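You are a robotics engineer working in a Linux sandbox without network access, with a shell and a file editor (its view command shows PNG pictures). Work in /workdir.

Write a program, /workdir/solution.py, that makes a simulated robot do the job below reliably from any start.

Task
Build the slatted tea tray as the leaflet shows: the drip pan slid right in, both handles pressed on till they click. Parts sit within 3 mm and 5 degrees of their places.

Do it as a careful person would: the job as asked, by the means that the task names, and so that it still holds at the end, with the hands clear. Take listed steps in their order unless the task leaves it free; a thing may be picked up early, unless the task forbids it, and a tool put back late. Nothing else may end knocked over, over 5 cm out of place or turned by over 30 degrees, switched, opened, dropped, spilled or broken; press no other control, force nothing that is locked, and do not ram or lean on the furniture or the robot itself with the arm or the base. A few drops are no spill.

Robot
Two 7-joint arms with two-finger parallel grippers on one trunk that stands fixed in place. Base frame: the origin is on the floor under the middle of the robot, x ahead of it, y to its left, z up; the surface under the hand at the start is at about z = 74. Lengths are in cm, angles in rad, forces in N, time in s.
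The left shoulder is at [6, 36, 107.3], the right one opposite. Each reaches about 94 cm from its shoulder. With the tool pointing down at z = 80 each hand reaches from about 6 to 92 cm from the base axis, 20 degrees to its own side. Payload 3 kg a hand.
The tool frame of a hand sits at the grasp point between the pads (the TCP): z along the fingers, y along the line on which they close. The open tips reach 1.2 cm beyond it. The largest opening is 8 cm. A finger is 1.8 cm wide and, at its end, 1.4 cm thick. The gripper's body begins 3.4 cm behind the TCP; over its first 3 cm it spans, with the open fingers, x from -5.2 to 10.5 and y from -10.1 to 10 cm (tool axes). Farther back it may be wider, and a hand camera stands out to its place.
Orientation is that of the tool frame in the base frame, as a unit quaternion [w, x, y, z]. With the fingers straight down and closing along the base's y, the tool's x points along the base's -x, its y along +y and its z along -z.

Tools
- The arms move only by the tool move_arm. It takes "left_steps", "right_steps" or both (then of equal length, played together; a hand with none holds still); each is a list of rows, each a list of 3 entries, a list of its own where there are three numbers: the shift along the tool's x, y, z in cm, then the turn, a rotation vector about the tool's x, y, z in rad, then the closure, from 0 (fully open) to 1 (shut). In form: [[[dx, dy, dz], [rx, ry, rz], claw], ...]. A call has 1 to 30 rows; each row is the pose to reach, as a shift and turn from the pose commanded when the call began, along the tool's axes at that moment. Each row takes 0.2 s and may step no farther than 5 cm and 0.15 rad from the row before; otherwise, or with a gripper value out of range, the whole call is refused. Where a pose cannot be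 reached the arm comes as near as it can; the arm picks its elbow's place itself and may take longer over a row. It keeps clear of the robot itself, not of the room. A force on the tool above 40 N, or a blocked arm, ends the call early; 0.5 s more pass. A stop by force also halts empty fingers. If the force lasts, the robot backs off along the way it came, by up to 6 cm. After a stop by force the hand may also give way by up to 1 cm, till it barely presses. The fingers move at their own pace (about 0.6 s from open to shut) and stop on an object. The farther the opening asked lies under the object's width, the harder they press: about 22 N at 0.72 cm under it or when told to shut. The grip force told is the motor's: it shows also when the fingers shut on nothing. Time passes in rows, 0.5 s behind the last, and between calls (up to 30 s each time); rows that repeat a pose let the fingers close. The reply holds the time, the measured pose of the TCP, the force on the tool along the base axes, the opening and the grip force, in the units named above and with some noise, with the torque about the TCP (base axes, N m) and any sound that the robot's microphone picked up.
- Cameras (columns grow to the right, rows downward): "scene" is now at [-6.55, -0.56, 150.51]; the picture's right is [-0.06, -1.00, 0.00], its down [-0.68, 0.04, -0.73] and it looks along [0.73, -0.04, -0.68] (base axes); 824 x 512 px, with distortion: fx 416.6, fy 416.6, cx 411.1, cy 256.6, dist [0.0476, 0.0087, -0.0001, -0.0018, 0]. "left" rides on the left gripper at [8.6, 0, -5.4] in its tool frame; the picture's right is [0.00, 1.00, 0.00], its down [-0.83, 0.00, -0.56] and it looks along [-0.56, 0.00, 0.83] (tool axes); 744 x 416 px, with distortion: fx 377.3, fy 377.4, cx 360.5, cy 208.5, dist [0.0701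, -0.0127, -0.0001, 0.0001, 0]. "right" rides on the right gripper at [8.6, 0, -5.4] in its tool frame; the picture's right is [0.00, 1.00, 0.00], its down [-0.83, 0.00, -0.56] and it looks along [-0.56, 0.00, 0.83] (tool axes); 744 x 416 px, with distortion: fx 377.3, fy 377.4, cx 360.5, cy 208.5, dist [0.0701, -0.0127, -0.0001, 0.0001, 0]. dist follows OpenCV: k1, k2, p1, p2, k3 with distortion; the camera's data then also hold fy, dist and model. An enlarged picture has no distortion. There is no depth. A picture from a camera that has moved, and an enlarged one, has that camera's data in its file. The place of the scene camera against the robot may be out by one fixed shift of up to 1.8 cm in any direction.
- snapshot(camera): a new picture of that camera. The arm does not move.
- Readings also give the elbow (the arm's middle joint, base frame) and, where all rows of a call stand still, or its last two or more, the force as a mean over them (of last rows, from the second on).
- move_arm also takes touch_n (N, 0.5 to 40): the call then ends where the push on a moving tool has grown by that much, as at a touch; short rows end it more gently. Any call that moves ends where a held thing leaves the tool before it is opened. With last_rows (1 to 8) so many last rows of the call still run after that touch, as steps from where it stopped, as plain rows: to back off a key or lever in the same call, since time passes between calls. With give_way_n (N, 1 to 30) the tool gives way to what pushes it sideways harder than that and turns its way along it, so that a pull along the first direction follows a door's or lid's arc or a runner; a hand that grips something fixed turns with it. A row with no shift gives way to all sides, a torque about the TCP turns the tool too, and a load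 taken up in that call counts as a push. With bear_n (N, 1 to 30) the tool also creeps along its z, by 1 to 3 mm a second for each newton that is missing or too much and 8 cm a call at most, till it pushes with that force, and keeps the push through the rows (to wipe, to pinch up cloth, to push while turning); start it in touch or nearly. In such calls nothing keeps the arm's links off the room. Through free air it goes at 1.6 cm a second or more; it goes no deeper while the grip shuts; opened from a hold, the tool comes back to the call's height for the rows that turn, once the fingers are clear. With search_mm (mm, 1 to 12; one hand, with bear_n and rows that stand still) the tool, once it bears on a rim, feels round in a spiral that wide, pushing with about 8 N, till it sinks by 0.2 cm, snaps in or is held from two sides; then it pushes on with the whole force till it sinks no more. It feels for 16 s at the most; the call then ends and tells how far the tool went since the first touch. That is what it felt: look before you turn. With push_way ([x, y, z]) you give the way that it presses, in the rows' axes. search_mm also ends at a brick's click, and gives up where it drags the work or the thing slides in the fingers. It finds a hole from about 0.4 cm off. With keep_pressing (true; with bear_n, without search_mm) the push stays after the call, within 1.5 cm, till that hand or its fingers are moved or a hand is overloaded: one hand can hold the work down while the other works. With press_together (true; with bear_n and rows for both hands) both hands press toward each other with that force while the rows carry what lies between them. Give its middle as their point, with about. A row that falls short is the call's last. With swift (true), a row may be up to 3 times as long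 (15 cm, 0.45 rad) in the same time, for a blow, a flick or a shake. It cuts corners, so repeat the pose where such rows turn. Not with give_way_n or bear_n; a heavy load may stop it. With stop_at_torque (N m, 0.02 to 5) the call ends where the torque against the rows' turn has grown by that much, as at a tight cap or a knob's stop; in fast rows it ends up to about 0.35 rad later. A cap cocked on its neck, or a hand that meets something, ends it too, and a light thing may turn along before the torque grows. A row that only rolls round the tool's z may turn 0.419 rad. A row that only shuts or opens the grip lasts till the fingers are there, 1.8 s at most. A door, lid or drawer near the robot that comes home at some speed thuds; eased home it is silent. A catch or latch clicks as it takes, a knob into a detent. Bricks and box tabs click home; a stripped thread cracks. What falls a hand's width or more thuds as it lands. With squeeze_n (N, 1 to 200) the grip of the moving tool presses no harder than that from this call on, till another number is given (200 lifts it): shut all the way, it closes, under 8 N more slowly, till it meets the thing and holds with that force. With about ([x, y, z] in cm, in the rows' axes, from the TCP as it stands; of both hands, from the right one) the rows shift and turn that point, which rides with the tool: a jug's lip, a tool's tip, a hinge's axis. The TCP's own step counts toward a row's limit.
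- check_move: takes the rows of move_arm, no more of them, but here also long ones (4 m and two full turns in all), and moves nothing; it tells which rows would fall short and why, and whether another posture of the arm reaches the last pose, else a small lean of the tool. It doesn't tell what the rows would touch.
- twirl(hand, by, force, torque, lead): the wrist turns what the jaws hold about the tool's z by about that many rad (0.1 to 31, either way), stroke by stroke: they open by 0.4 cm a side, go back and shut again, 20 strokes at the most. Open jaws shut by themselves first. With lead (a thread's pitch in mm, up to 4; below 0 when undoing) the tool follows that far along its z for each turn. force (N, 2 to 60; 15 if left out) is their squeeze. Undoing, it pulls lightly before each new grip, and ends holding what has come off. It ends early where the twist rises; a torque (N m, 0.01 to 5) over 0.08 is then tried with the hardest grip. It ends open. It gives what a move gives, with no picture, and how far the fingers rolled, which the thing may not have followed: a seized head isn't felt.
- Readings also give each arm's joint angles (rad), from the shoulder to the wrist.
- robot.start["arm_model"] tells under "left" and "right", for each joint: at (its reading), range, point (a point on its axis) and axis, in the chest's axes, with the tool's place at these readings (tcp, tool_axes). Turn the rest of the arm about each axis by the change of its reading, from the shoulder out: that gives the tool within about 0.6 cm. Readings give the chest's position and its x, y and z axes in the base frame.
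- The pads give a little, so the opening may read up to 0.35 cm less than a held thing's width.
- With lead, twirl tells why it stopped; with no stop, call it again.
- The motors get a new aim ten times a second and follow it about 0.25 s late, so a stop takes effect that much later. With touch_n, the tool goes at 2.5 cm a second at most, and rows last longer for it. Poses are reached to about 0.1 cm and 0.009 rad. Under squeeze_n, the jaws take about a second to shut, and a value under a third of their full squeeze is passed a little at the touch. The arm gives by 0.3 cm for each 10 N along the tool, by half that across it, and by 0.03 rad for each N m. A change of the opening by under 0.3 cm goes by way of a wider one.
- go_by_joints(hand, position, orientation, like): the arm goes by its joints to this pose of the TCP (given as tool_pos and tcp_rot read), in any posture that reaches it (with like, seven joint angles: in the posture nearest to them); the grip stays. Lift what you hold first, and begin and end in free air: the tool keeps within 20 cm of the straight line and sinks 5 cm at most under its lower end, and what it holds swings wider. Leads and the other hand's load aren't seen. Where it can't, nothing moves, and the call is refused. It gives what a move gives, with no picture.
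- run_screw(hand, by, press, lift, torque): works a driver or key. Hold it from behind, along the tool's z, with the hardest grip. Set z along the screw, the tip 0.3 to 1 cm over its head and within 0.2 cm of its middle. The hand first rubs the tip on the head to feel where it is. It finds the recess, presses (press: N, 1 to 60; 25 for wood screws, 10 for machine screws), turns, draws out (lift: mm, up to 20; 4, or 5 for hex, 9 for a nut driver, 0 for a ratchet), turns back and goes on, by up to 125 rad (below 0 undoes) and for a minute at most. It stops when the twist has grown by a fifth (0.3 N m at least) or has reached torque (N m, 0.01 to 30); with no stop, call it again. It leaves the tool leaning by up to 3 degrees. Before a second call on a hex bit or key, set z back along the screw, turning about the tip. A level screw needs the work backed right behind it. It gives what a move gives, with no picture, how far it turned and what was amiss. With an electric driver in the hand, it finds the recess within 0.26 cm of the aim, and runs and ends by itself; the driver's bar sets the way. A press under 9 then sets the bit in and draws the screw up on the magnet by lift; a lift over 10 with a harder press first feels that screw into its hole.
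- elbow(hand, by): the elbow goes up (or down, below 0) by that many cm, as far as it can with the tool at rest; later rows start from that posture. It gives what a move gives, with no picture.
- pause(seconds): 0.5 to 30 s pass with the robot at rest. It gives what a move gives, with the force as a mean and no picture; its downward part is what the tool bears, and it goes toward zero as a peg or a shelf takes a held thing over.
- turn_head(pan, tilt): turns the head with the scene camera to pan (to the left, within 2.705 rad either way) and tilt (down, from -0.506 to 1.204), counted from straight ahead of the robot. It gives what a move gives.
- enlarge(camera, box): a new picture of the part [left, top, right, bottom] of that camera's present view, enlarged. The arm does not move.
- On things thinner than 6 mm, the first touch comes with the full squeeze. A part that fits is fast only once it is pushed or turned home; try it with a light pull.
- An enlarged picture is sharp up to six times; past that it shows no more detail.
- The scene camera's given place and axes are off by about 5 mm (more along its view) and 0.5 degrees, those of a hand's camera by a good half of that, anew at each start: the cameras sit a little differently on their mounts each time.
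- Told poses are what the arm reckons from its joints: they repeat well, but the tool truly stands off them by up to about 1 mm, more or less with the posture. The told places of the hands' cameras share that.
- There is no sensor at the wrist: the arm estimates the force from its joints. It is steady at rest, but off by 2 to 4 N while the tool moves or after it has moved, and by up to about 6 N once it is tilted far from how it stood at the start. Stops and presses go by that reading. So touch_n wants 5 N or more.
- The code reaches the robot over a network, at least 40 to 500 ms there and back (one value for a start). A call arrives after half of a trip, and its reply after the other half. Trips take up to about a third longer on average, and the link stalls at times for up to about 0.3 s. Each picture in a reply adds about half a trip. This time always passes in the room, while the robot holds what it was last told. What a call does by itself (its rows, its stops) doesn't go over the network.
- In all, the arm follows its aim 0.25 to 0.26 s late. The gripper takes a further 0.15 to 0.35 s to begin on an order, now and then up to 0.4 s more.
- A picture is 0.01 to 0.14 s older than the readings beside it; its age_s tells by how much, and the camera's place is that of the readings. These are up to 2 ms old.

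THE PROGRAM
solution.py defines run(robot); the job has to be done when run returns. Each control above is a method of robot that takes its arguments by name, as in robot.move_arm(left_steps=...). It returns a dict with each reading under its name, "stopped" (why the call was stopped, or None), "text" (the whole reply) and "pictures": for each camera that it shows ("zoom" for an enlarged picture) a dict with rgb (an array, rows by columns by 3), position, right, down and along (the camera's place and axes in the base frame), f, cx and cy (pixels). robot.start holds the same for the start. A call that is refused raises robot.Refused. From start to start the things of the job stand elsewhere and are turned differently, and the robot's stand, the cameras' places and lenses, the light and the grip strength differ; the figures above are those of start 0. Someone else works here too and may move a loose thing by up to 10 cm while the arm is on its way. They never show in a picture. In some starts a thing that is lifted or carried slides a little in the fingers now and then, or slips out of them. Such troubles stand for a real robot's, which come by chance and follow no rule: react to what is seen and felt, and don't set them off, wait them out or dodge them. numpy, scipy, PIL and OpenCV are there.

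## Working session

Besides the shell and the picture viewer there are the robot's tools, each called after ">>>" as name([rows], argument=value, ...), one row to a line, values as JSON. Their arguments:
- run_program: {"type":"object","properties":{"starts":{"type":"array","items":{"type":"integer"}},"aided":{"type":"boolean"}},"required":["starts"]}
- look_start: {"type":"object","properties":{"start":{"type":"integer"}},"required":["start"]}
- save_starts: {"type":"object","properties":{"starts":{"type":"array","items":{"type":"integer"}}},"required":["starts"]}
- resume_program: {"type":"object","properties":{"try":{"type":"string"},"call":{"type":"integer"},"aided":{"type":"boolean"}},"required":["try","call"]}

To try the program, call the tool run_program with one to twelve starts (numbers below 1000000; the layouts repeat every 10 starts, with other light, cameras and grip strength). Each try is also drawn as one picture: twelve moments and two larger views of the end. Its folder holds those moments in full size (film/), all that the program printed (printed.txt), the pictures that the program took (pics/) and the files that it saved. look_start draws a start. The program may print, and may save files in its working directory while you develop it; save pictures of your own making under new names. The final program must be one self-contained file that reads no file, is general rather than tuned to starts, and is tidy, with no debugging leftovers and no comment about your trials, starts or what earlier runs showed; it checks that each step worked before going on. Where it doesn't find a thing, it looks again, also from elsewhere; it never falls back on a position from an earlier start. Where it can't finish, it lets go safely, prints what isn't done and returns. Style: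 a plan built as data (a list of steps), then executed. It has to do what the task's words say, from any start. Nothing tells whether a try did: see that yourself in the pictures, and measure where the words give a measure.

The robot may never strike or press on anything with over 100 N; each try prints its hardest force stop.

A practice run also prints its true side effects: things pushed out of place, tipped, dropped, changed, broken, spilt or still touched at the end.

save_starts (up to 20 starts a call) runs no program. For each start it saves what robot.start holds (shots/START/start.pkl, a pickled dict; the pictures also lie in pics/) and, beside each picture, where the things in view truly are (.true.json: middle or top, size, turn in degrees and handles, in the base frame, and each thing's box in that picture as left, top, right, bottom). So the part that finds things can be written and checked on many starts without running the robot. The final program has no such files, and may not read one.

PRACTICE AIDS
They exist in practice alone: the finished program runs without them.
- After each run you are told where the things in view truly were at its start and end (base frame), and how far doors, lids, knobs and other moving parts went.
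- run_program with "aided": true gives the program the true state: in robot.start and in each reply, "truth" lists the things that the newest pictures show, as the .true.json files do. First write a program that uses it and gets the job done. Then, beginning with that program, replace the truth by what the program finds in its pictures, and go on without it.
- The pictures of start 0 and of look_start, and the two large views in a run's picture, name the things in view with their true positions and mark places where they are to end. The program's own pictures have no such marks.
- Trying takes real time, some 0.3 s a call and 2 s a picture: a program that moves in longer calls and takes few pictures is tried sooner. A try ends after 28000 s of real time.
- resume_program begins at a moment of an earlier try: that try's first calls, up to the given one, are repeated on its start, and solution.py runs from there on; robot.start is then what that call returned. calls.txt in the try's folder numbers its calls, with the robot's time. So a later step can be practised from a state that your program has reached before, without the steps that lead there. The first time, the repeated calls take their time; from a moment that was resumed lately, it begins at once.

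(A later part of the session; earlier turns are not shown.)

>>> run_program(starts=[114,118,123,124,125,126,127,128,129,130,131,132])

```text
start 114: the program ran to its end; ended at 615 s after 352 calls; force stops 0; side effects: none; picture: runs/049_start114/film.png
truly, at the start (base frame, cm): tea tray frame middle [80.1, -10.1, 77.1], turned 78.0 degrees; drip pan middle [83.4, -39.3, 75.3], turned -88.0 degrees; notched bearer middle [59.4, -34.8, 74.9], turned -77.0 degrees; notched bearer middle [66.4, -19.9, 74.9], turned -85.0 degrees; dark slat middle [82.7, 6.5, 74.8], turned -94.0 degrees; pale slat middle [64.5, 8.0, 74.8], turned -77.0 degrees; dark slat middle [81.7, 12.3, 74.8], turned -79.0 degrees; pale slat middle [67.9, 19.7, 74.8], turned -86.0 degrees; dark slat middle [90.2, 23.9, 74.8], turned 71.0 degrees; pale slat middle [71.4, 25.3, 74.8], turned -105.0 degrees; tray handle middle [62.2, 2.3, 75.5], turned -80.0 degrees; tray handle middle [58.1, -4.2, 75.5], turned 117.0 degrees; needle case middle [58.0, 45.5, 72.9], turned -85.0 degrees; wax tin middle [66.0, 46.5, 73.0], turned -90.0 degrees; reel middle [75.0, 47.0, 73.2], turned -90.0 degrees; kit box inner wall middle [66.0, 56.9, 72.1], turned to -0.0 degrees (shut 90.0, open 0.0)
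truly, at the end (base frame, cm): tea tray frame middle [77.2, -20.8, 77.1], turned -70.0 degrees; drip pan middle [74.9, -21.6, 75.8], turned -71.0 degrees; notched bearer middle [73.3, -22.2, 77.5], turned -70.0 degrees; notched bearer middle [81.2, -19.4, 77.5], turned -70.0 degrees; dark slat middle [76.6, -19.5, 78.5], turned -70.0 degrees; pale slat middle [75.9, -16.9, 78.5], turned -70.0 degrees; dark slat middle [74.8, -14.3, 78.5], turned -70.0 degrees; pale slat middle [77.7, -22.2, 78.5], turned -70.0 degrees; dark slat middle [78.6, -24.8, 78.5], turned 110.0 degrees; pale slat middle [79.6, -27.4, 78.5], turned -71.0 degrees; tray handle middle [80.5, -30.1, 80.8], turned -70.0 degrees; tray handle middle [73.9, -11.5, 80.8], turned 110.0 degrees
truly, parts that move: kit box inner wall turns from 90 (shut) to 0 (open) degrees: -0 at the start, -0 to -0 on the way, -0 at the end
352 The tray is built.

start 118: the program ran to its end; ended at 610 s after 347 calls; force stops 0; side effects: none; picture: runs/049_start118/film.png
truly, at the start (base frame, cm): tea tray frame middle [80.2, -14.5, 77.1], turned -92.0 degrees; drip pan middle [80.2, -37.3, 75.3], turned 7.0 degrees; notched bearer middle [58.1, -26.9, 74.9], turned -85.0 degrees; notched bearer middle [62.9, -29.2, 74.9], turned -90.0 degrees; dark slat middle [82.4, -0.3, 74.8], turned -87.0 degrees; pale slat middle [66.2, 7.0, 74.8], turned 85.0 degrees; dark slat middle [86.8, 8.0, 74.8], turned -112.0 degrees; pale slat middle [61.3, 17.2, 74.8], turned -134.0 degrees; dark slat middle [77.3, 18.2, 74.8], turned 43.0 degrees; pale slat middle [69.8, 19.8, 74.8], turned 2.0 degrees; tray handle middle [64.2, -3.0, 75.5], turned 124.0 degrees; tray handle middle [66.1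, -15.1, 75.5], turned 60.0 degrees; needle case middle [58.0, 40.5, 72.9], turned -85.0 degrees; wax tin middle [66.0, 41.5, 73.0], turned -90.0 degrees
truly, at the end (base frame, cm): tea tray frame middle [77.0, -28.0, 77.1], turned -89.0 degrees; drip pan middle [74.6, -28.1, 75.8], turned -89.0 degrees; notched bearer middle [72.8, -28.0, 77.5], turned -89.0 degrees; notched bearer middle [81.2, -28.0, 77.5], turned -89.0 degrees; dark slat middle [76.9, -26.5, 78.5], turned -90.0 degrees; pale slat middle [76.9, -23.8, 78.5], turned 90.0 degrees; dark slat middle [77.0, -32.2, 78.5], turned -90.0 degrees; pale slat middle [77.0, -29.4, 78.5], turned 91.0 degrees; dark slat middle [76.9, -21.0, 78.5], turned -90.0 degrees; pale slat middle [77.0, -35.0, 78.5], turned -89.0 degrees; tray handle middle [77.1, -37.8, 80.8], turned 91.0 degrees; tray handle middle [76.9, -18.1, 80.8], turned -89.0 degrees
truly, parts that move: kit box inner wall turns from 90 (shut) to 0 (open) degrees: -0 at the start, -0 to -0 on the way, -0 at the end
65 drip pan: the pan is no longer where it was
347 The tray is built.

start 123: the program ran to its end; ended at 1117 s after 524 calls; force stops 0; side effects: none; picture: runs/049_start123/film.png
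truly, at the start (base frame, cm): tea tray frame middle [81.0, -14.0, 77.1], turned -81.0 degrees; drip pan middle [82.8, -40.6, 75.3], turned -93.0 degrees; notched bearer middle [60.6, -24.2, 74.9], turned 116.0 degrees; notched bearer middle [68.9, -24.0, 74.9], turned 91.0 degrees; dark slat middle [84.3, 1.1, 74.8], turned -95.0 degrees; pale slat middle [60.2, 1.6, 74.8], turned -47.0 degrees; dark slat middle [82.4, 9.2, 74.8], turned 67.0 degrees; pale slat middle [64.4, 9.9, 74.8], turned -96.0 degrees; dark slat middle [80.3, 20.5, 74.8], turned -153.0 degrees; pale slat middle [63.4, 17.7, 74.8], turned -127.0 degrees; tray handle middle [64.8, -6.4, 75.5], turned -93.0 degrees; tray handle middle [60.5, -12.4, 75.5], turned -83.0 degrees; needle case middle [58.0, 40.5, 72.9], turned -85.0 degrees; wax tin middle [66.0, 41.5, 73.0], turned -90.0 degrees; reel middle [75.0, 42.0, 73.2], turned -90.0 degrees; kit box inner wall middle [66.0, 51.9, 72.1], turned to -0.0 degrees (shut 90.0, open 0.0)
truly, at the end (base frame, cm): tea tray frame middle [77.2, -22.1, 77.1], turned -60.0 degrees; drip pan middle [75.3, -23.2, 75.8], turned -60.0 degrees; notched bearer middle [80.9, -19.9, 77.5], turned 120.0 degrees; notched bearer middle [73.6, -24.1, 77.5], turned -60.0 degrees; dark slat middle [76.5, -20.8, 78.5], turned -60.0 degrees; pale slat middle [77.8, -23.3, 78.5], turned -60.0 degrees; dark slat middle [79.3, -25.6, 78.5], turned 120.0 degrees; pale slat middle [75.1, -18.4, 78.5], turned -60.0 degrees; dark slat middle [73.7, -15.9, 78.5], turned 120.0 degrees; pale slat middle [80.6, -28.1, 78.5], turned 120.0 degrees; tray handle middle [82.2, -30.6, 80.8], turned -60.0 degrees; tray handle middle [72.3, -13.5, 80.8], turned -60.0 degrees
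truly, parts that move: kit box inner wall turns from 90 (shut) to 0 (open) degrees: -0 at the start, -0 to -0 on the way, -0 at the end
116 front bearer: the bearer is no longer where it was
148 dark slat in notch 1: the part slipped out of the fingers
184 dark slat in notch 1: it does not sit in its place
228 dark slat in notch 3: the part slipped out of the fingers
236 dark slat in notch 3: the dark slat lies on another face than it seemed to
241 pushing the dark slat with the right hand
282 dark slat in notch 5: no dark slat is to be seen
298 taking up the stray dark slat
298 pushing the dark slat with the left hand
312 dark slat in notch 5: the dark slat lies on another face than it seemed to
342 rolling the dark slat back
365 dark slat in notch 5: the part slipped out of the fingers
370 pushing the dark slat with the right hand
381 dark slat in notch 5: the dark slat lies on another face than it seemed to
398 rolling the dark slat back
524 The tray is built.

start 124: the program ran to its end; ended at 882 s after 464 calls; force stops 0; side effects: none; picture: runs/049_start124/film.png
truly, at the start (base frame, cm): tea tray frame middle [80.1, -10.1, 77.1], turned 78.0 degrees; drip pan middle [83.4, -39.3, 75.3], turned -88.0 degrees; notched bearer middle [59.4, -34.8, 74.9], turned -77.0 degrees; notched bearer middle [66.4, -19.9, 74.9], turned -85.0 degrees; dark slat middle [82.7, 6.5, 74.8], turned -94.0 degrees; pale slat middle [64.5, 8.0, 74.8], turned -77.0 degrees; dark slat middle [81.7, 12.3, 74.8], turned -79.0 degrees; pale slat middle [67.9, 19.7, 74.8], turned -86.0 degrees; dark slat middle [90.2, 23.9, 74.8], turned 71.0 degrees; pale slat middle [71.4, 25.3, 74.8], turned -105.0 degrees; tray handle middle [62.2, 2.3, 75.5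], turned -80.0 degrees; tray handle middle [58.1, -4.2, 75.5], turned 117.0 degrees; needle case middle [58.0, 45.5, 72.9], turned -85.0 degrees; wax tin middle [66.0, 46.5, 73.0], turned -90.0 degrees
truly, at the end (base frame, cm): tea tray frame middle [76.9, -20.7, 77.1], turned -70.0 degrees; drip pan middle [74.7, -21.4, 75.8], turned -70.0 degrees; notched bearer middle [73.0, -22.2, 77.5], turned -70.0 degrees; notched bearer middle [80.9, -19.2, 77.5], turned -70.0 degrees; dark slat middle [78.3, -24.7, 78.5], turned 111.0 degrees; pale slat middle [75.4, -16.8, 78.5], turned -70.0 degrees; dark slat middle [74.5, -14.1, 78.5], turned -70.0 degrees; pale slat middle [77.4, -22.0, 78.5], turned -69.0 degrees; dark slat middle [76.4, -19.4, 78.5], turned 110.0 degrees; pale slat middle [79.3, -27.3, 78.5], turned -69.0 degrees; tray handle middle [80.3, -29.9, 80.8], turned -70.0 degrees; tray handle middle [73.5, -11.5, 80.8], turned 110.0 degrees
truly, parts that move: kit box inner wall turns from 90 (shut) to 0 (open) degrees: -0 at the start, -0 to -0 on the way, -0 at the end
130 front bearer: it does not sit in its place
146 taking up the stray bearer
233 dark slat in notch 3: the part slipped out of the fingers
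241 dark slat in notch 3: the dark slat lies on another face than it seemed to
277 pushing the dark slat with the left hand
290 dark slat in notch 5: the dark slat lies on another face than it seemed to
307 rolling the dark slat back
464 The tray is built.

start 125: the program ran to its end; ended at 943 s after 413 calls; force stops 0; side effects: none; picture: runs/049_start125/film.png
truly, at the start (base frame, cm): tea tray frame middle [80.3, -16.2, 77.1], turned -177.0 degrees; drip pan middle [85.5, -44.2, 75.3], turned -162.0 degrees; notched bearer middle [59.9, -31.3, 74.9], turned -85.0 degrees; notched bearer middle [77.2, -30.2, 74.9], turned 3.0 degrees; dark slat middle [84.6, -1.4, 74.8], turned -62.0 degrees; pale slat middle [70.6, 4.9, 74.8], turned 3.0 degrees; dark slat middle [80.8, 13.6, 74.8], turned -115.0 degrees; pale slat middle [63.9, 10.3, 74.8], turned -159.0 degrees; dark slat middle [93.1, 22.1, 74.8], turned -111.0 degrees; pale slat middle [75.6, 25.9, 74.8], turned -99.0 degrees; tray handle middle [61.5, 1.1, 75.5], turned -88.0 degrees; tray handle middle [60.5, -11.9, 75.5], turned 30.0 degrees; needle case middle [58.0, 45.5, 72.9], turned -85.0 degrees
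truly, at the end (base frame, cm): tea tray frame middle [76.1, -28.2, 77.1], turned -79.0 degrees; drip pan middle [73.8, -28.6, 75.8], turned -79.0 degrees; notched bearer middle [80.2, -27.4, 77.5], turned -79.0 degrees; notched bearer middle [72.0, -29.0, 77.5], turned 101.0 degrees; dark slat middle [75.7, -26.9, 78.5], turned -79.0 degrees; pale slat middle [75.2, -24.1, 78.5], turned -79.0 degrees; dark slat middle [74.7, -21.4, 78.5], turned -79.0 degrees; pale slat middle [76.3, -29.6, 78.5], turned 101.0 degrees; dark slat middle [76.8, -32.3, 78.5], turned -79.0 degrees; pale slat middle [77.4, -35.1, 78.5], turned -79.0 degrees; tray handle middle [78.0, -37.9, 80.8], turned -79.0 degrees; tray handle middle [74.1, -18.5, 80.8], turned 101.0 degrees
truly, parts that move: kit box inner wall turns from 90 (shut) to 0 (open) degrees: -0 at the start, -0 to -0 on the way, -0 at the end
170 dark slat in notch 1: the dark slat has slid in the fingers
299 pale slat in notch 4: it does not sit in its place
390 right handle: the drip pan has come out of its place
413 The tray is built.

start 126: the program ran to its end; ended at 663 s after 350 calls; force stops 0; side effects: none; picture: runs/049_start126/film.png
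truly, at the start (base frame, cm): tea tray frame middle [79.8, -12.4, 77.1], turned -89.0 degrees; drip pan middle [82.0, -37.0, 75.3], turned -86.0 degrees; notched bearer middle [60.5, -28.3, 74.9], turned 96.0 degrees; notched bearer middle [66.2, -19.0, 74.9], turned -95.0 degrees; dark slat middle [80.9, 10.7, 74.8], turned -61.0 degrees; pale slat middle [63.9, 5.9, 74.8], turned -74.0 degrees; dark slat middle [87.1, 19.9, 74.8], turned 87.0 degrees; pale slat middle [65.3, 11.4, 74.8], turned -98.0 degrees; dark slat middle [81.1, 30.5, 74.8], turned -158.0 degrees; pale slat middle [69.7, 21.0, 74.8], turned 129.0 degrees; tray handle middle [63.4, -1.4, 75.5], turned 52.0 degrees; tray handle middle [58.5, -7.8, 75.5], turned 97.0 degrees; needle case middle [58.0, 45.5, 72.9], turned -85.0 degrees; wax tin middle [66.0, 46.5, 73.0], turned -90.0 degrees; reel middle [75.0, 47.0, 73.2], turned -90.0 degrees; tray leaflet middle [103.8, -6.9, 87.3], turned -88.0 degrees
truly, at the end (base frame, cm): tea tray frame middle [78.0, -34.1, 77.1], turned -111.0 degrees; drip pan middle [75.9, -33.2, 75.8], turned -111.0 degrees; notched bearer middle [82.0, -35.5, 77.5], turned 69.0 degrees; notched bearer middle [74.1, -32.6, 77.5], turned -111.0 degrees; dark slat middle [80.5, -27.5, 78.5], turned -111.0 degrees; pale slat middle [79.5, -30.1, 78.5], turned -111.0 degrees; dark slat middle [76.6, -38.0, 78.5], turned 69.0 degrees; pale slat middle [77.5, -35.4, 78.5], turned -111.0 degrees; dark slat middle [78.5, -32.7, 78.5], turned 69.0 degrees; pale slat middle [75.5, -40.6, 78.5], turned 69.0 degrees; tray handle middle [74.5, -43.3, 80.8], turned -111.0 degrees; tray handle middle [81.5, -24.9, 80.8], turned 69.0 degrees
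truly, parts that move: kit box inner wall turns from 90 (shut) to 0 (open) degrees: -0 at the start, -0 to -0 on the way, -0 at the end
128 dark slat in notch 1: the part slipped out of the fingers
288 pale slat in notch 6: the part slipped out of the fingers
350 The tray is built.

start 127: the program ran to its end; ended at 702 s after 352 calls; force stops 0; side effects: none; picture: runs/049_start127/film.png
truly, at the start (base frame, cm): tea tray frame middle [81.7, -19.0, 77.1], turned -93.0 degrees; drip pan middle [82.8, -45.5, 75.3], turned -97.0 degrees; notched bearer middle [60.0, -40.2, 74.9], turned 108.0 degrees; notched bearer middle [66.9, -28.7, 74.9], turned -97.0 degrees; dark slat middle [85.5, -3.4, 74.8], turned -96.0 degrees; pale slat middle [63.0, -0.3, 74.8], turned -102.0 degrees; dark slat middle [85.8, 2.8, 74.8], turned -98.0 degrees; pale slat middle [68.6, 5.6, 74.8], turned -89.0 degrees; dark slat middle [80.3, 13.0, 74.8], turned -20.0 degrees; pale slat middle [70.9, 14.8, 74.8], turned 157.0 degrees; tray handle middle [61.2, -11.6, 75.5], turned -95.0 degrees; tray handle middle [68.7, -8.1, 75.5], turned -21.0 degrees; wax tin middle [66.0, 36.5, 73.0], turned -90.0 degrees; reel middle [75.0, 37.0, 73.2], turned -90.0 degrees; needle case middle [58.0, 35.5, 72.9], turned -85.0 degrees; kit box inner wall middle [66.0, 46.9, 72.1], turned to -0.0 degrees (shut 90.0, open 0.0)
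truly, at the end (base frame, cm): tea tray frame middle [77.5, -26.7, 77.1], turned -70.0 degrees; drip pan middle [75.3, -27.5, 75.8], turned -70.0 degrees; notched bearer middle [73.5, -28.1, 77.5], turned 110.0 degrees; notched bearer middle [81.4, -25.3, 77.5], turned -70.0 degrees; dark slat middle [78.9, -30.7, 78.5], turned 110.0 degrees; pale slat middle [76.0, -22.8, 78.5], turned -70.0 degrees; dark slat middle [76.9, -25.3, 78.5], turned -70.0 degrees; pale slat middle [77.9, -28.0, 78.5], turned -70.0 degrees; dark slat middle [75.0, -20.2, 78.5], turned -70.0 degrees; pale slat middle [79.9, -33.3, 78.5], turned 110.0 degrees; tray handle middle [80.8, -36.0, 80.8], turned -70.0 degrees; tray handle middle [74.1, -17.5, 80.8], turned -70.0 degrees
truly, parts that move: kit box inner wall turns from 90 (shut) to 0 (open) degrees: -0 at the start, -0 to -0 on the way, -0 at the end
329 right handle: the drip pan has come out of its place
352 The tray is built.

start 128: the program ran to its end; ended at 657 s after 348 calls; force stops 0; side effects: none; picture: runs/049_start128/film.png
truly, at the start (base frame, cm): tea tray frame middle [80.2, -14.5, 77.1], turned -92.0 degrees; drip pan middle [80.2, -37.3, 75.3], turned 7.0 degrees; notched bearer middle [58.1, -26.9, 74.9], turned -85.0 degrees; notched bearer middle [62.9, -29.2, 74.9], turned -90.0 degrees; dark slat middle [82.4, -0.3, 74.8], turned -87.0 degrees; pale slat middle [66.2, 7.0, 74.8], turned 85.0 degrees; dark slat middle [86.8, 8.0, 74.8], turned -112.0 degrees; pale slat middle [61.3, 17.2, 74.8], turned -134.0 degrees; dark slat middle [77.3, 18.2, 74.8], turned 43.0 degrees; pale slat middle [69.8, 19.8, 74.8], turned 2.0 degrees; tray handle middle [64.2, -3.0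, 75.5], turned 124.0 degrees; tray handle middle [66.1, -15.1, 75.5], turned 60.0 degrees; needle case middle [58.0, 40.5, 72.9], turned -85.0 degrees; wax tin middle [66.0, 41.5, 73.0], turned -90.0 degrees
truly, at the end (base frame, cm): tea tray frame middle [78.4, -28.2, 77.1], turned -90.0 degrees; drip pan middle [76.1, -28.2, 75.8], turned -90.0 degrees; notched bearer middle [74.2, -28.2, 77.5], turned -90.0 degrees; notched bearer middle [82.6, -28.2, 77.5], turned -90.0 degrees; dark slat middle [78.4, -26.8, 78.5], turned -90.0 degrees; pale slat middle [78.4, -24.0, 78.5], turned 90.0 degrees; dark slat middle [78.4, -32.4, 78.5], turned -90.0 degrees; pale slat middle [78.4, -29.6, 78.5], turned 90.0 degrees; dark slat middle [78.4, -21.2, 78.5], turned -90.0 degrees; pale slat middle [78.4, -35.2, 78.5], turned -90.0 degrees; tray handle middle [78.4, -38.0, 80.8], turned 90.0 degrees; tray handle middle [78.4, -18.3, 80.8], turned -90.0 degrees
truly, parts that move: kit box inner wall turns from 90 (shut) to 0 (open) degrees: -0 at the start, -0 to -0 on the way, -0 at the end
119 front bearer: the fingers shut to 0.00 cm on what should be 1.3 cm wide
348 The tray is built.

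start 129: the program ran to its end; ended at 836 s after 370 calls; force stops 0; side effects: none; picture: runs/049_start129/film.png
truly, at the start (base frame, cm): tea tray frame middle [80.4, -10.9, 77.1], turned 99.0 degrees; drip pan middle [82.1, -37.9, 75.3], turned -10.0 degrees; notched bearer middle [58.9, -30.0, 74.9], turned 80.0 degrees; notched bearer middle [65.9, -24.5, 74.9], turned -100.0 degrees; dark slat middle [74.9, 4.6, 74.8], turned -81.0 degrees; pale slat middle [66.5, 9.0, 74.8], turned -91.0 degrees; dark slat middle [82.0, 10.9, 74.8], turned -89.0 degrees; pale slat middle [67.7, 15.9, 74.8], turned -96.0 degrees; dark slat middle [80.0, 22.7, 74.8], turned 163.0 degrees; pale slat middle [67.9, 21.4, 74.8], turned -94.0 degrees; tray handle middle [63.9, 2.2, 75.5], turned -144.0 degrees; tray handle middle [62.8, -6.2, 75.5], turned -57.0 degrees; needle case middle [58.0, 45.5, 72.9], turned -85.0 degrees; wax tin middle [66.0, 46.5, 73.0], turned -90.0 degrees
truly, at the end (base frame, cm): tea tray frame middle [75.3, -23.6, 77.1], turned -80.0 degrees; drip pan middle [73.0, -24.0, 75.8], turned -80.0 degrees; notched bearer middle [79.5, -22.8, 77.5], turned 100.0 degrees; notched bearer middle [71.3, -24.3, 77.5], turned -80.0 degrees; dark slat middle [74.2, -16.6, 78.5], turned -80.0 degrees; pale slat middle [74.6, -19.4, 78.5], turned -80.0 degrees; dark slat middle [76.1, -27.6, 78.5], turned -80.0 degrees; pale slat middle [75.6, -24.9, 78.5], turned -80.0 degrees; dark slat middle [75.0, -22.1, 78.5], turned -80.0 degrees; pale slat middle [76.6, -30.4, 78.5], turned -80.0 degrees; tray handle middle [77.1, -33.3, 80.8], turned 100.0 degrees; tray handle middle [73.6, -13.9, 80.8], turned -80.0 degrees
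truly, parts that move: kit box inner wall turns from 90 (shut) to 0 (open) degrees: -0 at the start, -0 to -0 on the way, -0 at the end
23 drip pan: the right camera's views of the frame do not agree
370 The tray is built.

start 130: the program ran to its end; ended at 772 s after 386 calls; force stops 0; side effects: none; picture: runs/049_start130/film.png
truly, at the start (base frame, cm): tea tray frame middle [81.6, -9.5, 77.1], turned -89.0 degrees; drip pan middle [80.8, -42.9, 75.3], turned 93.0 degrees; notched bearer middle [61.2, -31.4, 74.9], turned -93.0 degrees; notched bearer middle [77.8, -28.1, 74.9], turned 168.0 degrees; dark slat middle [82.3, 5.6, 74.8], turned -85.0 degrees; pale slat middle [67.1, 8.2, 74.8], turned 90.0 degrees; dark slat middle [82.8, 14.5, 74.8], turned 97.0 degrees; pale slat middle [69.9, 21.9, 74.8], turned 172.0 degrees; dark slat middle [82.7, 19.4, 74.8], turned 79.0 degrees; pale slat middle [61.2, 24.6, 74.8], turned 37.0 degrees; tray handle middle [58.1, -1.9, 75.5], turned 17.0 degrees; tray handle middle [66.4, -7.7, 75.5], turned -48.0 degrees; wax tin middle [66.0, 46.5, 73.0], turned -90.0 degrees; needle case middle [58.0, 45.5, 72.9], turned -85.0 degrees
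truly, at the end (base frame, cm): tea tray frame middle [76.9, -19.4, 77.1], turned -60.0 degrees; drip pan middle [74.9, -20.6, 75.8], turned -60.0 degrees; notched bearer middle [80.6, -17.3, 77.5], turned -60.0 degrees; notched bearer middle [73.3, -21.5, 77.5], turned -60.0 degrees; dark slat middle [79.0, -23.1, 78.5], turned -60.0 degrees; pale slat middle [74.8, -15.8, 78.5], turned 120.0 degrees; dark slat middle [76.1, -18.2, 78.5], turned 120.0 degrees; pale slat middle [77.5, -20.6, 78.5], turned 120.0 degrees; dark slat middle [73.4, -13.3, 78.5], turned 120.0 degrees; pale slat middle [80.4, -25.5, 78.5], turned -60.0 degrees; tray handle middle [81.8, -28.0, 80.8], turned -60.0 degrees; tray handle middle [72.0, -10.9, 80.8], turned -60.0 degrees
truly, parts that move: kit box inner wall turns from 90 (shut) to 0 (open) degrees: -0 at the start, -0 to -0 on the way, -0 at the end
208 dark slat in notch 3: the fingers shut to 0.00 cm on what should be 1.3 cm wide
386 The tray is built.

start 131: the program ran to its end; ended at 588 s after 340 calls; force stops 0; side effects: none; picture: runs/049_start131/film.png
truly, at the start (base frame, cm): tea tray frame middle [80.4, -7.0, 77.1], turned -102.0 degrees; drip pan middle [81.4, -36.2, 75.3], turned -100.0 degrees; notched bearer middle [58.9, -23.8, 74.9], turned 88.0 degrees; notched bearer middle [64.2, -35.6, 74.9], turned 100.0 degrees; dark slat middle [84.1, 7.9, 74.8], turned -96.0 degrees; pale slat middle [64.8, 8.9, 74.8], turned -87.0 degrees; dark slat middle [83.3, 12.7, 74.8], turned -101.0 degrees; pale slat middle [69.0, 20.1, 74.8], turned -93.0 degrees; dark slat middle [92.9, 20.5, 74.8], turned -106.0 degrees; pale slat middle [77.0, 26.2, 74.8], turned 66.0 degrees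; tray handle middle [61.3, 2.3, 75.5], turned -70.0 degrees; tray handle middle [63.0, -7.6, 75.5], turned -23.0 degrees; needle case middle [58.0, 45.5, 72.9], turned -85.0 degrees; wax tin middle [66.0, 46.5, 73.0], turned -90.0 degrees
truly, at the end (base frame, cm): tea tray frame middle [77.0, -25.3, 77.1], turned -80.0 degrees; drip pan middle [74.7, -25.7, 75.8], turned -80.0 degrees; notched bearer middle [72.9, -26.0, 77.5], turned 100.0 degrees; notched bearer middle [81.1, -24.5, 77.5], turned 100.0 degrees; dark slat middle [76.7, -23.9, 78.5], turned -80.0 degrees; pale slat middle [76.2, -21.2, 78.5], turned -80.0 degrees; dark slat middle [75.7, -18.3, 78.5], turned -80.0 degrees; pale slat middle [77.2, -26.7, 78.5], turned -80.0 degrees; dark slat middle [77.7, -29.3, 78.5], turned -80.0 degrees; pale slat middle [78.2, -32.2, 78.5], turned -80.0 degrees; tray handle middle [78.7, -35.0, 80.8], turned -80.0 degrees; tray handle middle [75.2, -15.6, 80.8], turned -80.0 degrees
truly, parts that move: kit box inner wall turns from 90 (shut) to 0 (open) degrees: -0 at the start, -0 to -0 on the way, -0 at the end
340 The tray is built.

start 132: the program ran to its end; ended at 845 s after 415 calls; force stops 0; side effects: none; picture: runs/049_start132/film.png
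truly, at the start (base frame, cm): tea tray frame middle [80.8, -9.0, 77.1], turned -111.0 degrees; drip pan middle [81.6, -37.2, 75.3], turned -171.0 degrees; notched bearer middle [60.8, -18.8, 74.9], turned -92.0 degrees; notched bearer middle [64.5, -37.5, 74.9], turned 93.0 degrees; dark slat middle [85.1, 10.1, 74.8], turned -86.0 degrees; pale slat middle [67.0, 8.1, 74.8], turned 78.0 degrees; dark slat middle [83.5, 14.2, 74.8], turned -90.0 degrees; pale slat middle [64.1, 16.2, 74.8], turned -99.0 degrees; dark slat middle [92.4, 23.1, 74.8], turned 158.0 degrees; pale slat middle [65.8, 29.7, 74.8], turned -165.0 degrees; tray handle middle [63.0, -0.3, 75.5], turned 90.0 degrees; tray handle middle [63.4, -4.5, 75.5], turned -78.0 degrees; needle case middle [58.0, 45.5, 72.9], turned -85.0 degrees; wax tin middle [66.0, 46.5, 73.0], turned -90.0 degrees; reel middle [75.0, 47.0, 73.2], turned -90.0 degrees; kit box inner wall middle [66.0, 56.9, 72.1], turned to -0.0 degrees (shut 90.0, open 0.0)
truly, at the end (base frame, cm): tea tray frame middle [78.7, -28.1, 77.1], turned -81.0 degrees; drip pan middle [76.4, -28.5, 75.8], turned -80.0 degrees; notched bearer middle [74.5, -28.7, 77.5], turned -80.0 degrees; notched bearer middle [82.9, -27.3, 77.5], turned 99.0 degrees; dark slat middle [78.4, -26.6, 78.5], turned -80.0 degrees; pale slat middle [77.9, -23.9, 78.5], turned 99.0 degrees; dark slat middle [77.6, -21.1, 78.5], turned -80.0 degrees; pale slat middle [78.9, -29.4, 78.5], turned -80.0 degrees; dark slat middle [79.3, -32.2, 78.5], turned 100.0 degrees; pale slat middle [79.8, -34.9, 78.5], turned 99.0 degrees; tray handle middle [80.3, -37.8, 80.8], turned 99.0 degrees; tray handle middle [77.1, -18.4, 80.8], turned -80.0 degrees
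truly, parts that move: kit box inner wall turns from 90 (shut) to 0 (open) degrees: -0 at the start, -0 to -0 on the way, -0 at the end
66 drip pan: the pan is no longer where it was
209 pushing the dark slat with the left hand
276 pale slat in notch 4: the part slipped out of the fingers
301 taking up the stray pale slat
371 pale slat in notch 6: the part slipped out of the fingers
415 The tray is built.
```

```bash
cd /workdir && cat dev/build.sh && dev/build.sh final && wc -l solution.py && tail -30 solution.py && grep -n "open(\|pickle\|truth\|start [0-9]\|debug\|TODO" solution.py; awk 'length>120' solution.py | wc -l; python3 -m pyflakes solution.py 2>&1 | head
```

```text
#!/bin/bash
cd /workdir; cat src/*.py > solution.py; [ "$1" = final ] || cat dev/tail.py $1 >> solution.py; python3 -m py_compile solution.py && wc -l solution.py
1933 solution.py
1933 solution.py
                troubles[step] += 1
                afresh = True

    def finish(self):
        """Leave the hands clear, and tell what is not done."""
        with contextlib.suppress(Trouble):
            self.let_go()
            for arm in self.arms:
                arm.rest(self.level + TRAVEL_HEIGHT)
        print("Not done: " + ", ".join(step.name for step in self.pending) if self.pending else "The tray is built.")


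SLAT_LEVEL = POCKET_FLOOR + NOTCH_FLOOR
PLAN = [
    Step("drip pan", "pan", PAN_SEAT, Job.slide_in),
    Step("back bearer", "bearer", rigid(y=BEARER_Y, z=POCKET_FLOOR), Job.lower_in),
    Step("front bearer", "bearer", rigid(y=-BEARER_Y, z=POCKET_FLOOR), Job.lower_in),
    *(Step(f"{kind} in notch {k + 1}", kind, rigid(x=NOTCH_X[k], z=SLAT_LEVEL, yaw=90), Job.lay_in)
      for kind, notches in (("dark slat", (0, 2, 4)), ("pale slat", (1, 3, 5))) for k in notches),
    Step("left handle", "handle", rigid(x=-DOWEL_X, z=WALL_TOP, yaw=90), Job.press_on),
    Step("right handle", "handle", rigid(x=DOWEL_X, z=WALL_TOP, yaw=90), Job.press_on),
]


def run(robot):
    job = Job(robot, PLAN)
    try:
        job.execute()
    finally:
        job.finish()
883:    def open(self, opening):
888:        self.open(0.0)
1438:        arm.open(move.grip.opening)
1479:                arm.open(min(arm.width + 0.8, WIDEST))
1618:        arm.open(2.6)
1628:            arm.open(grip.opening)
1647:        arm.open(4.2)
1675:        arm.open(2.2)
1695:                return arm.open(1.65)
1709:        arm.open(2.6)
1816:        arm.open(0.0)
1821:            arm.open(arm.width + 0.45)
0
python3.13: No module named pyflakes
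```

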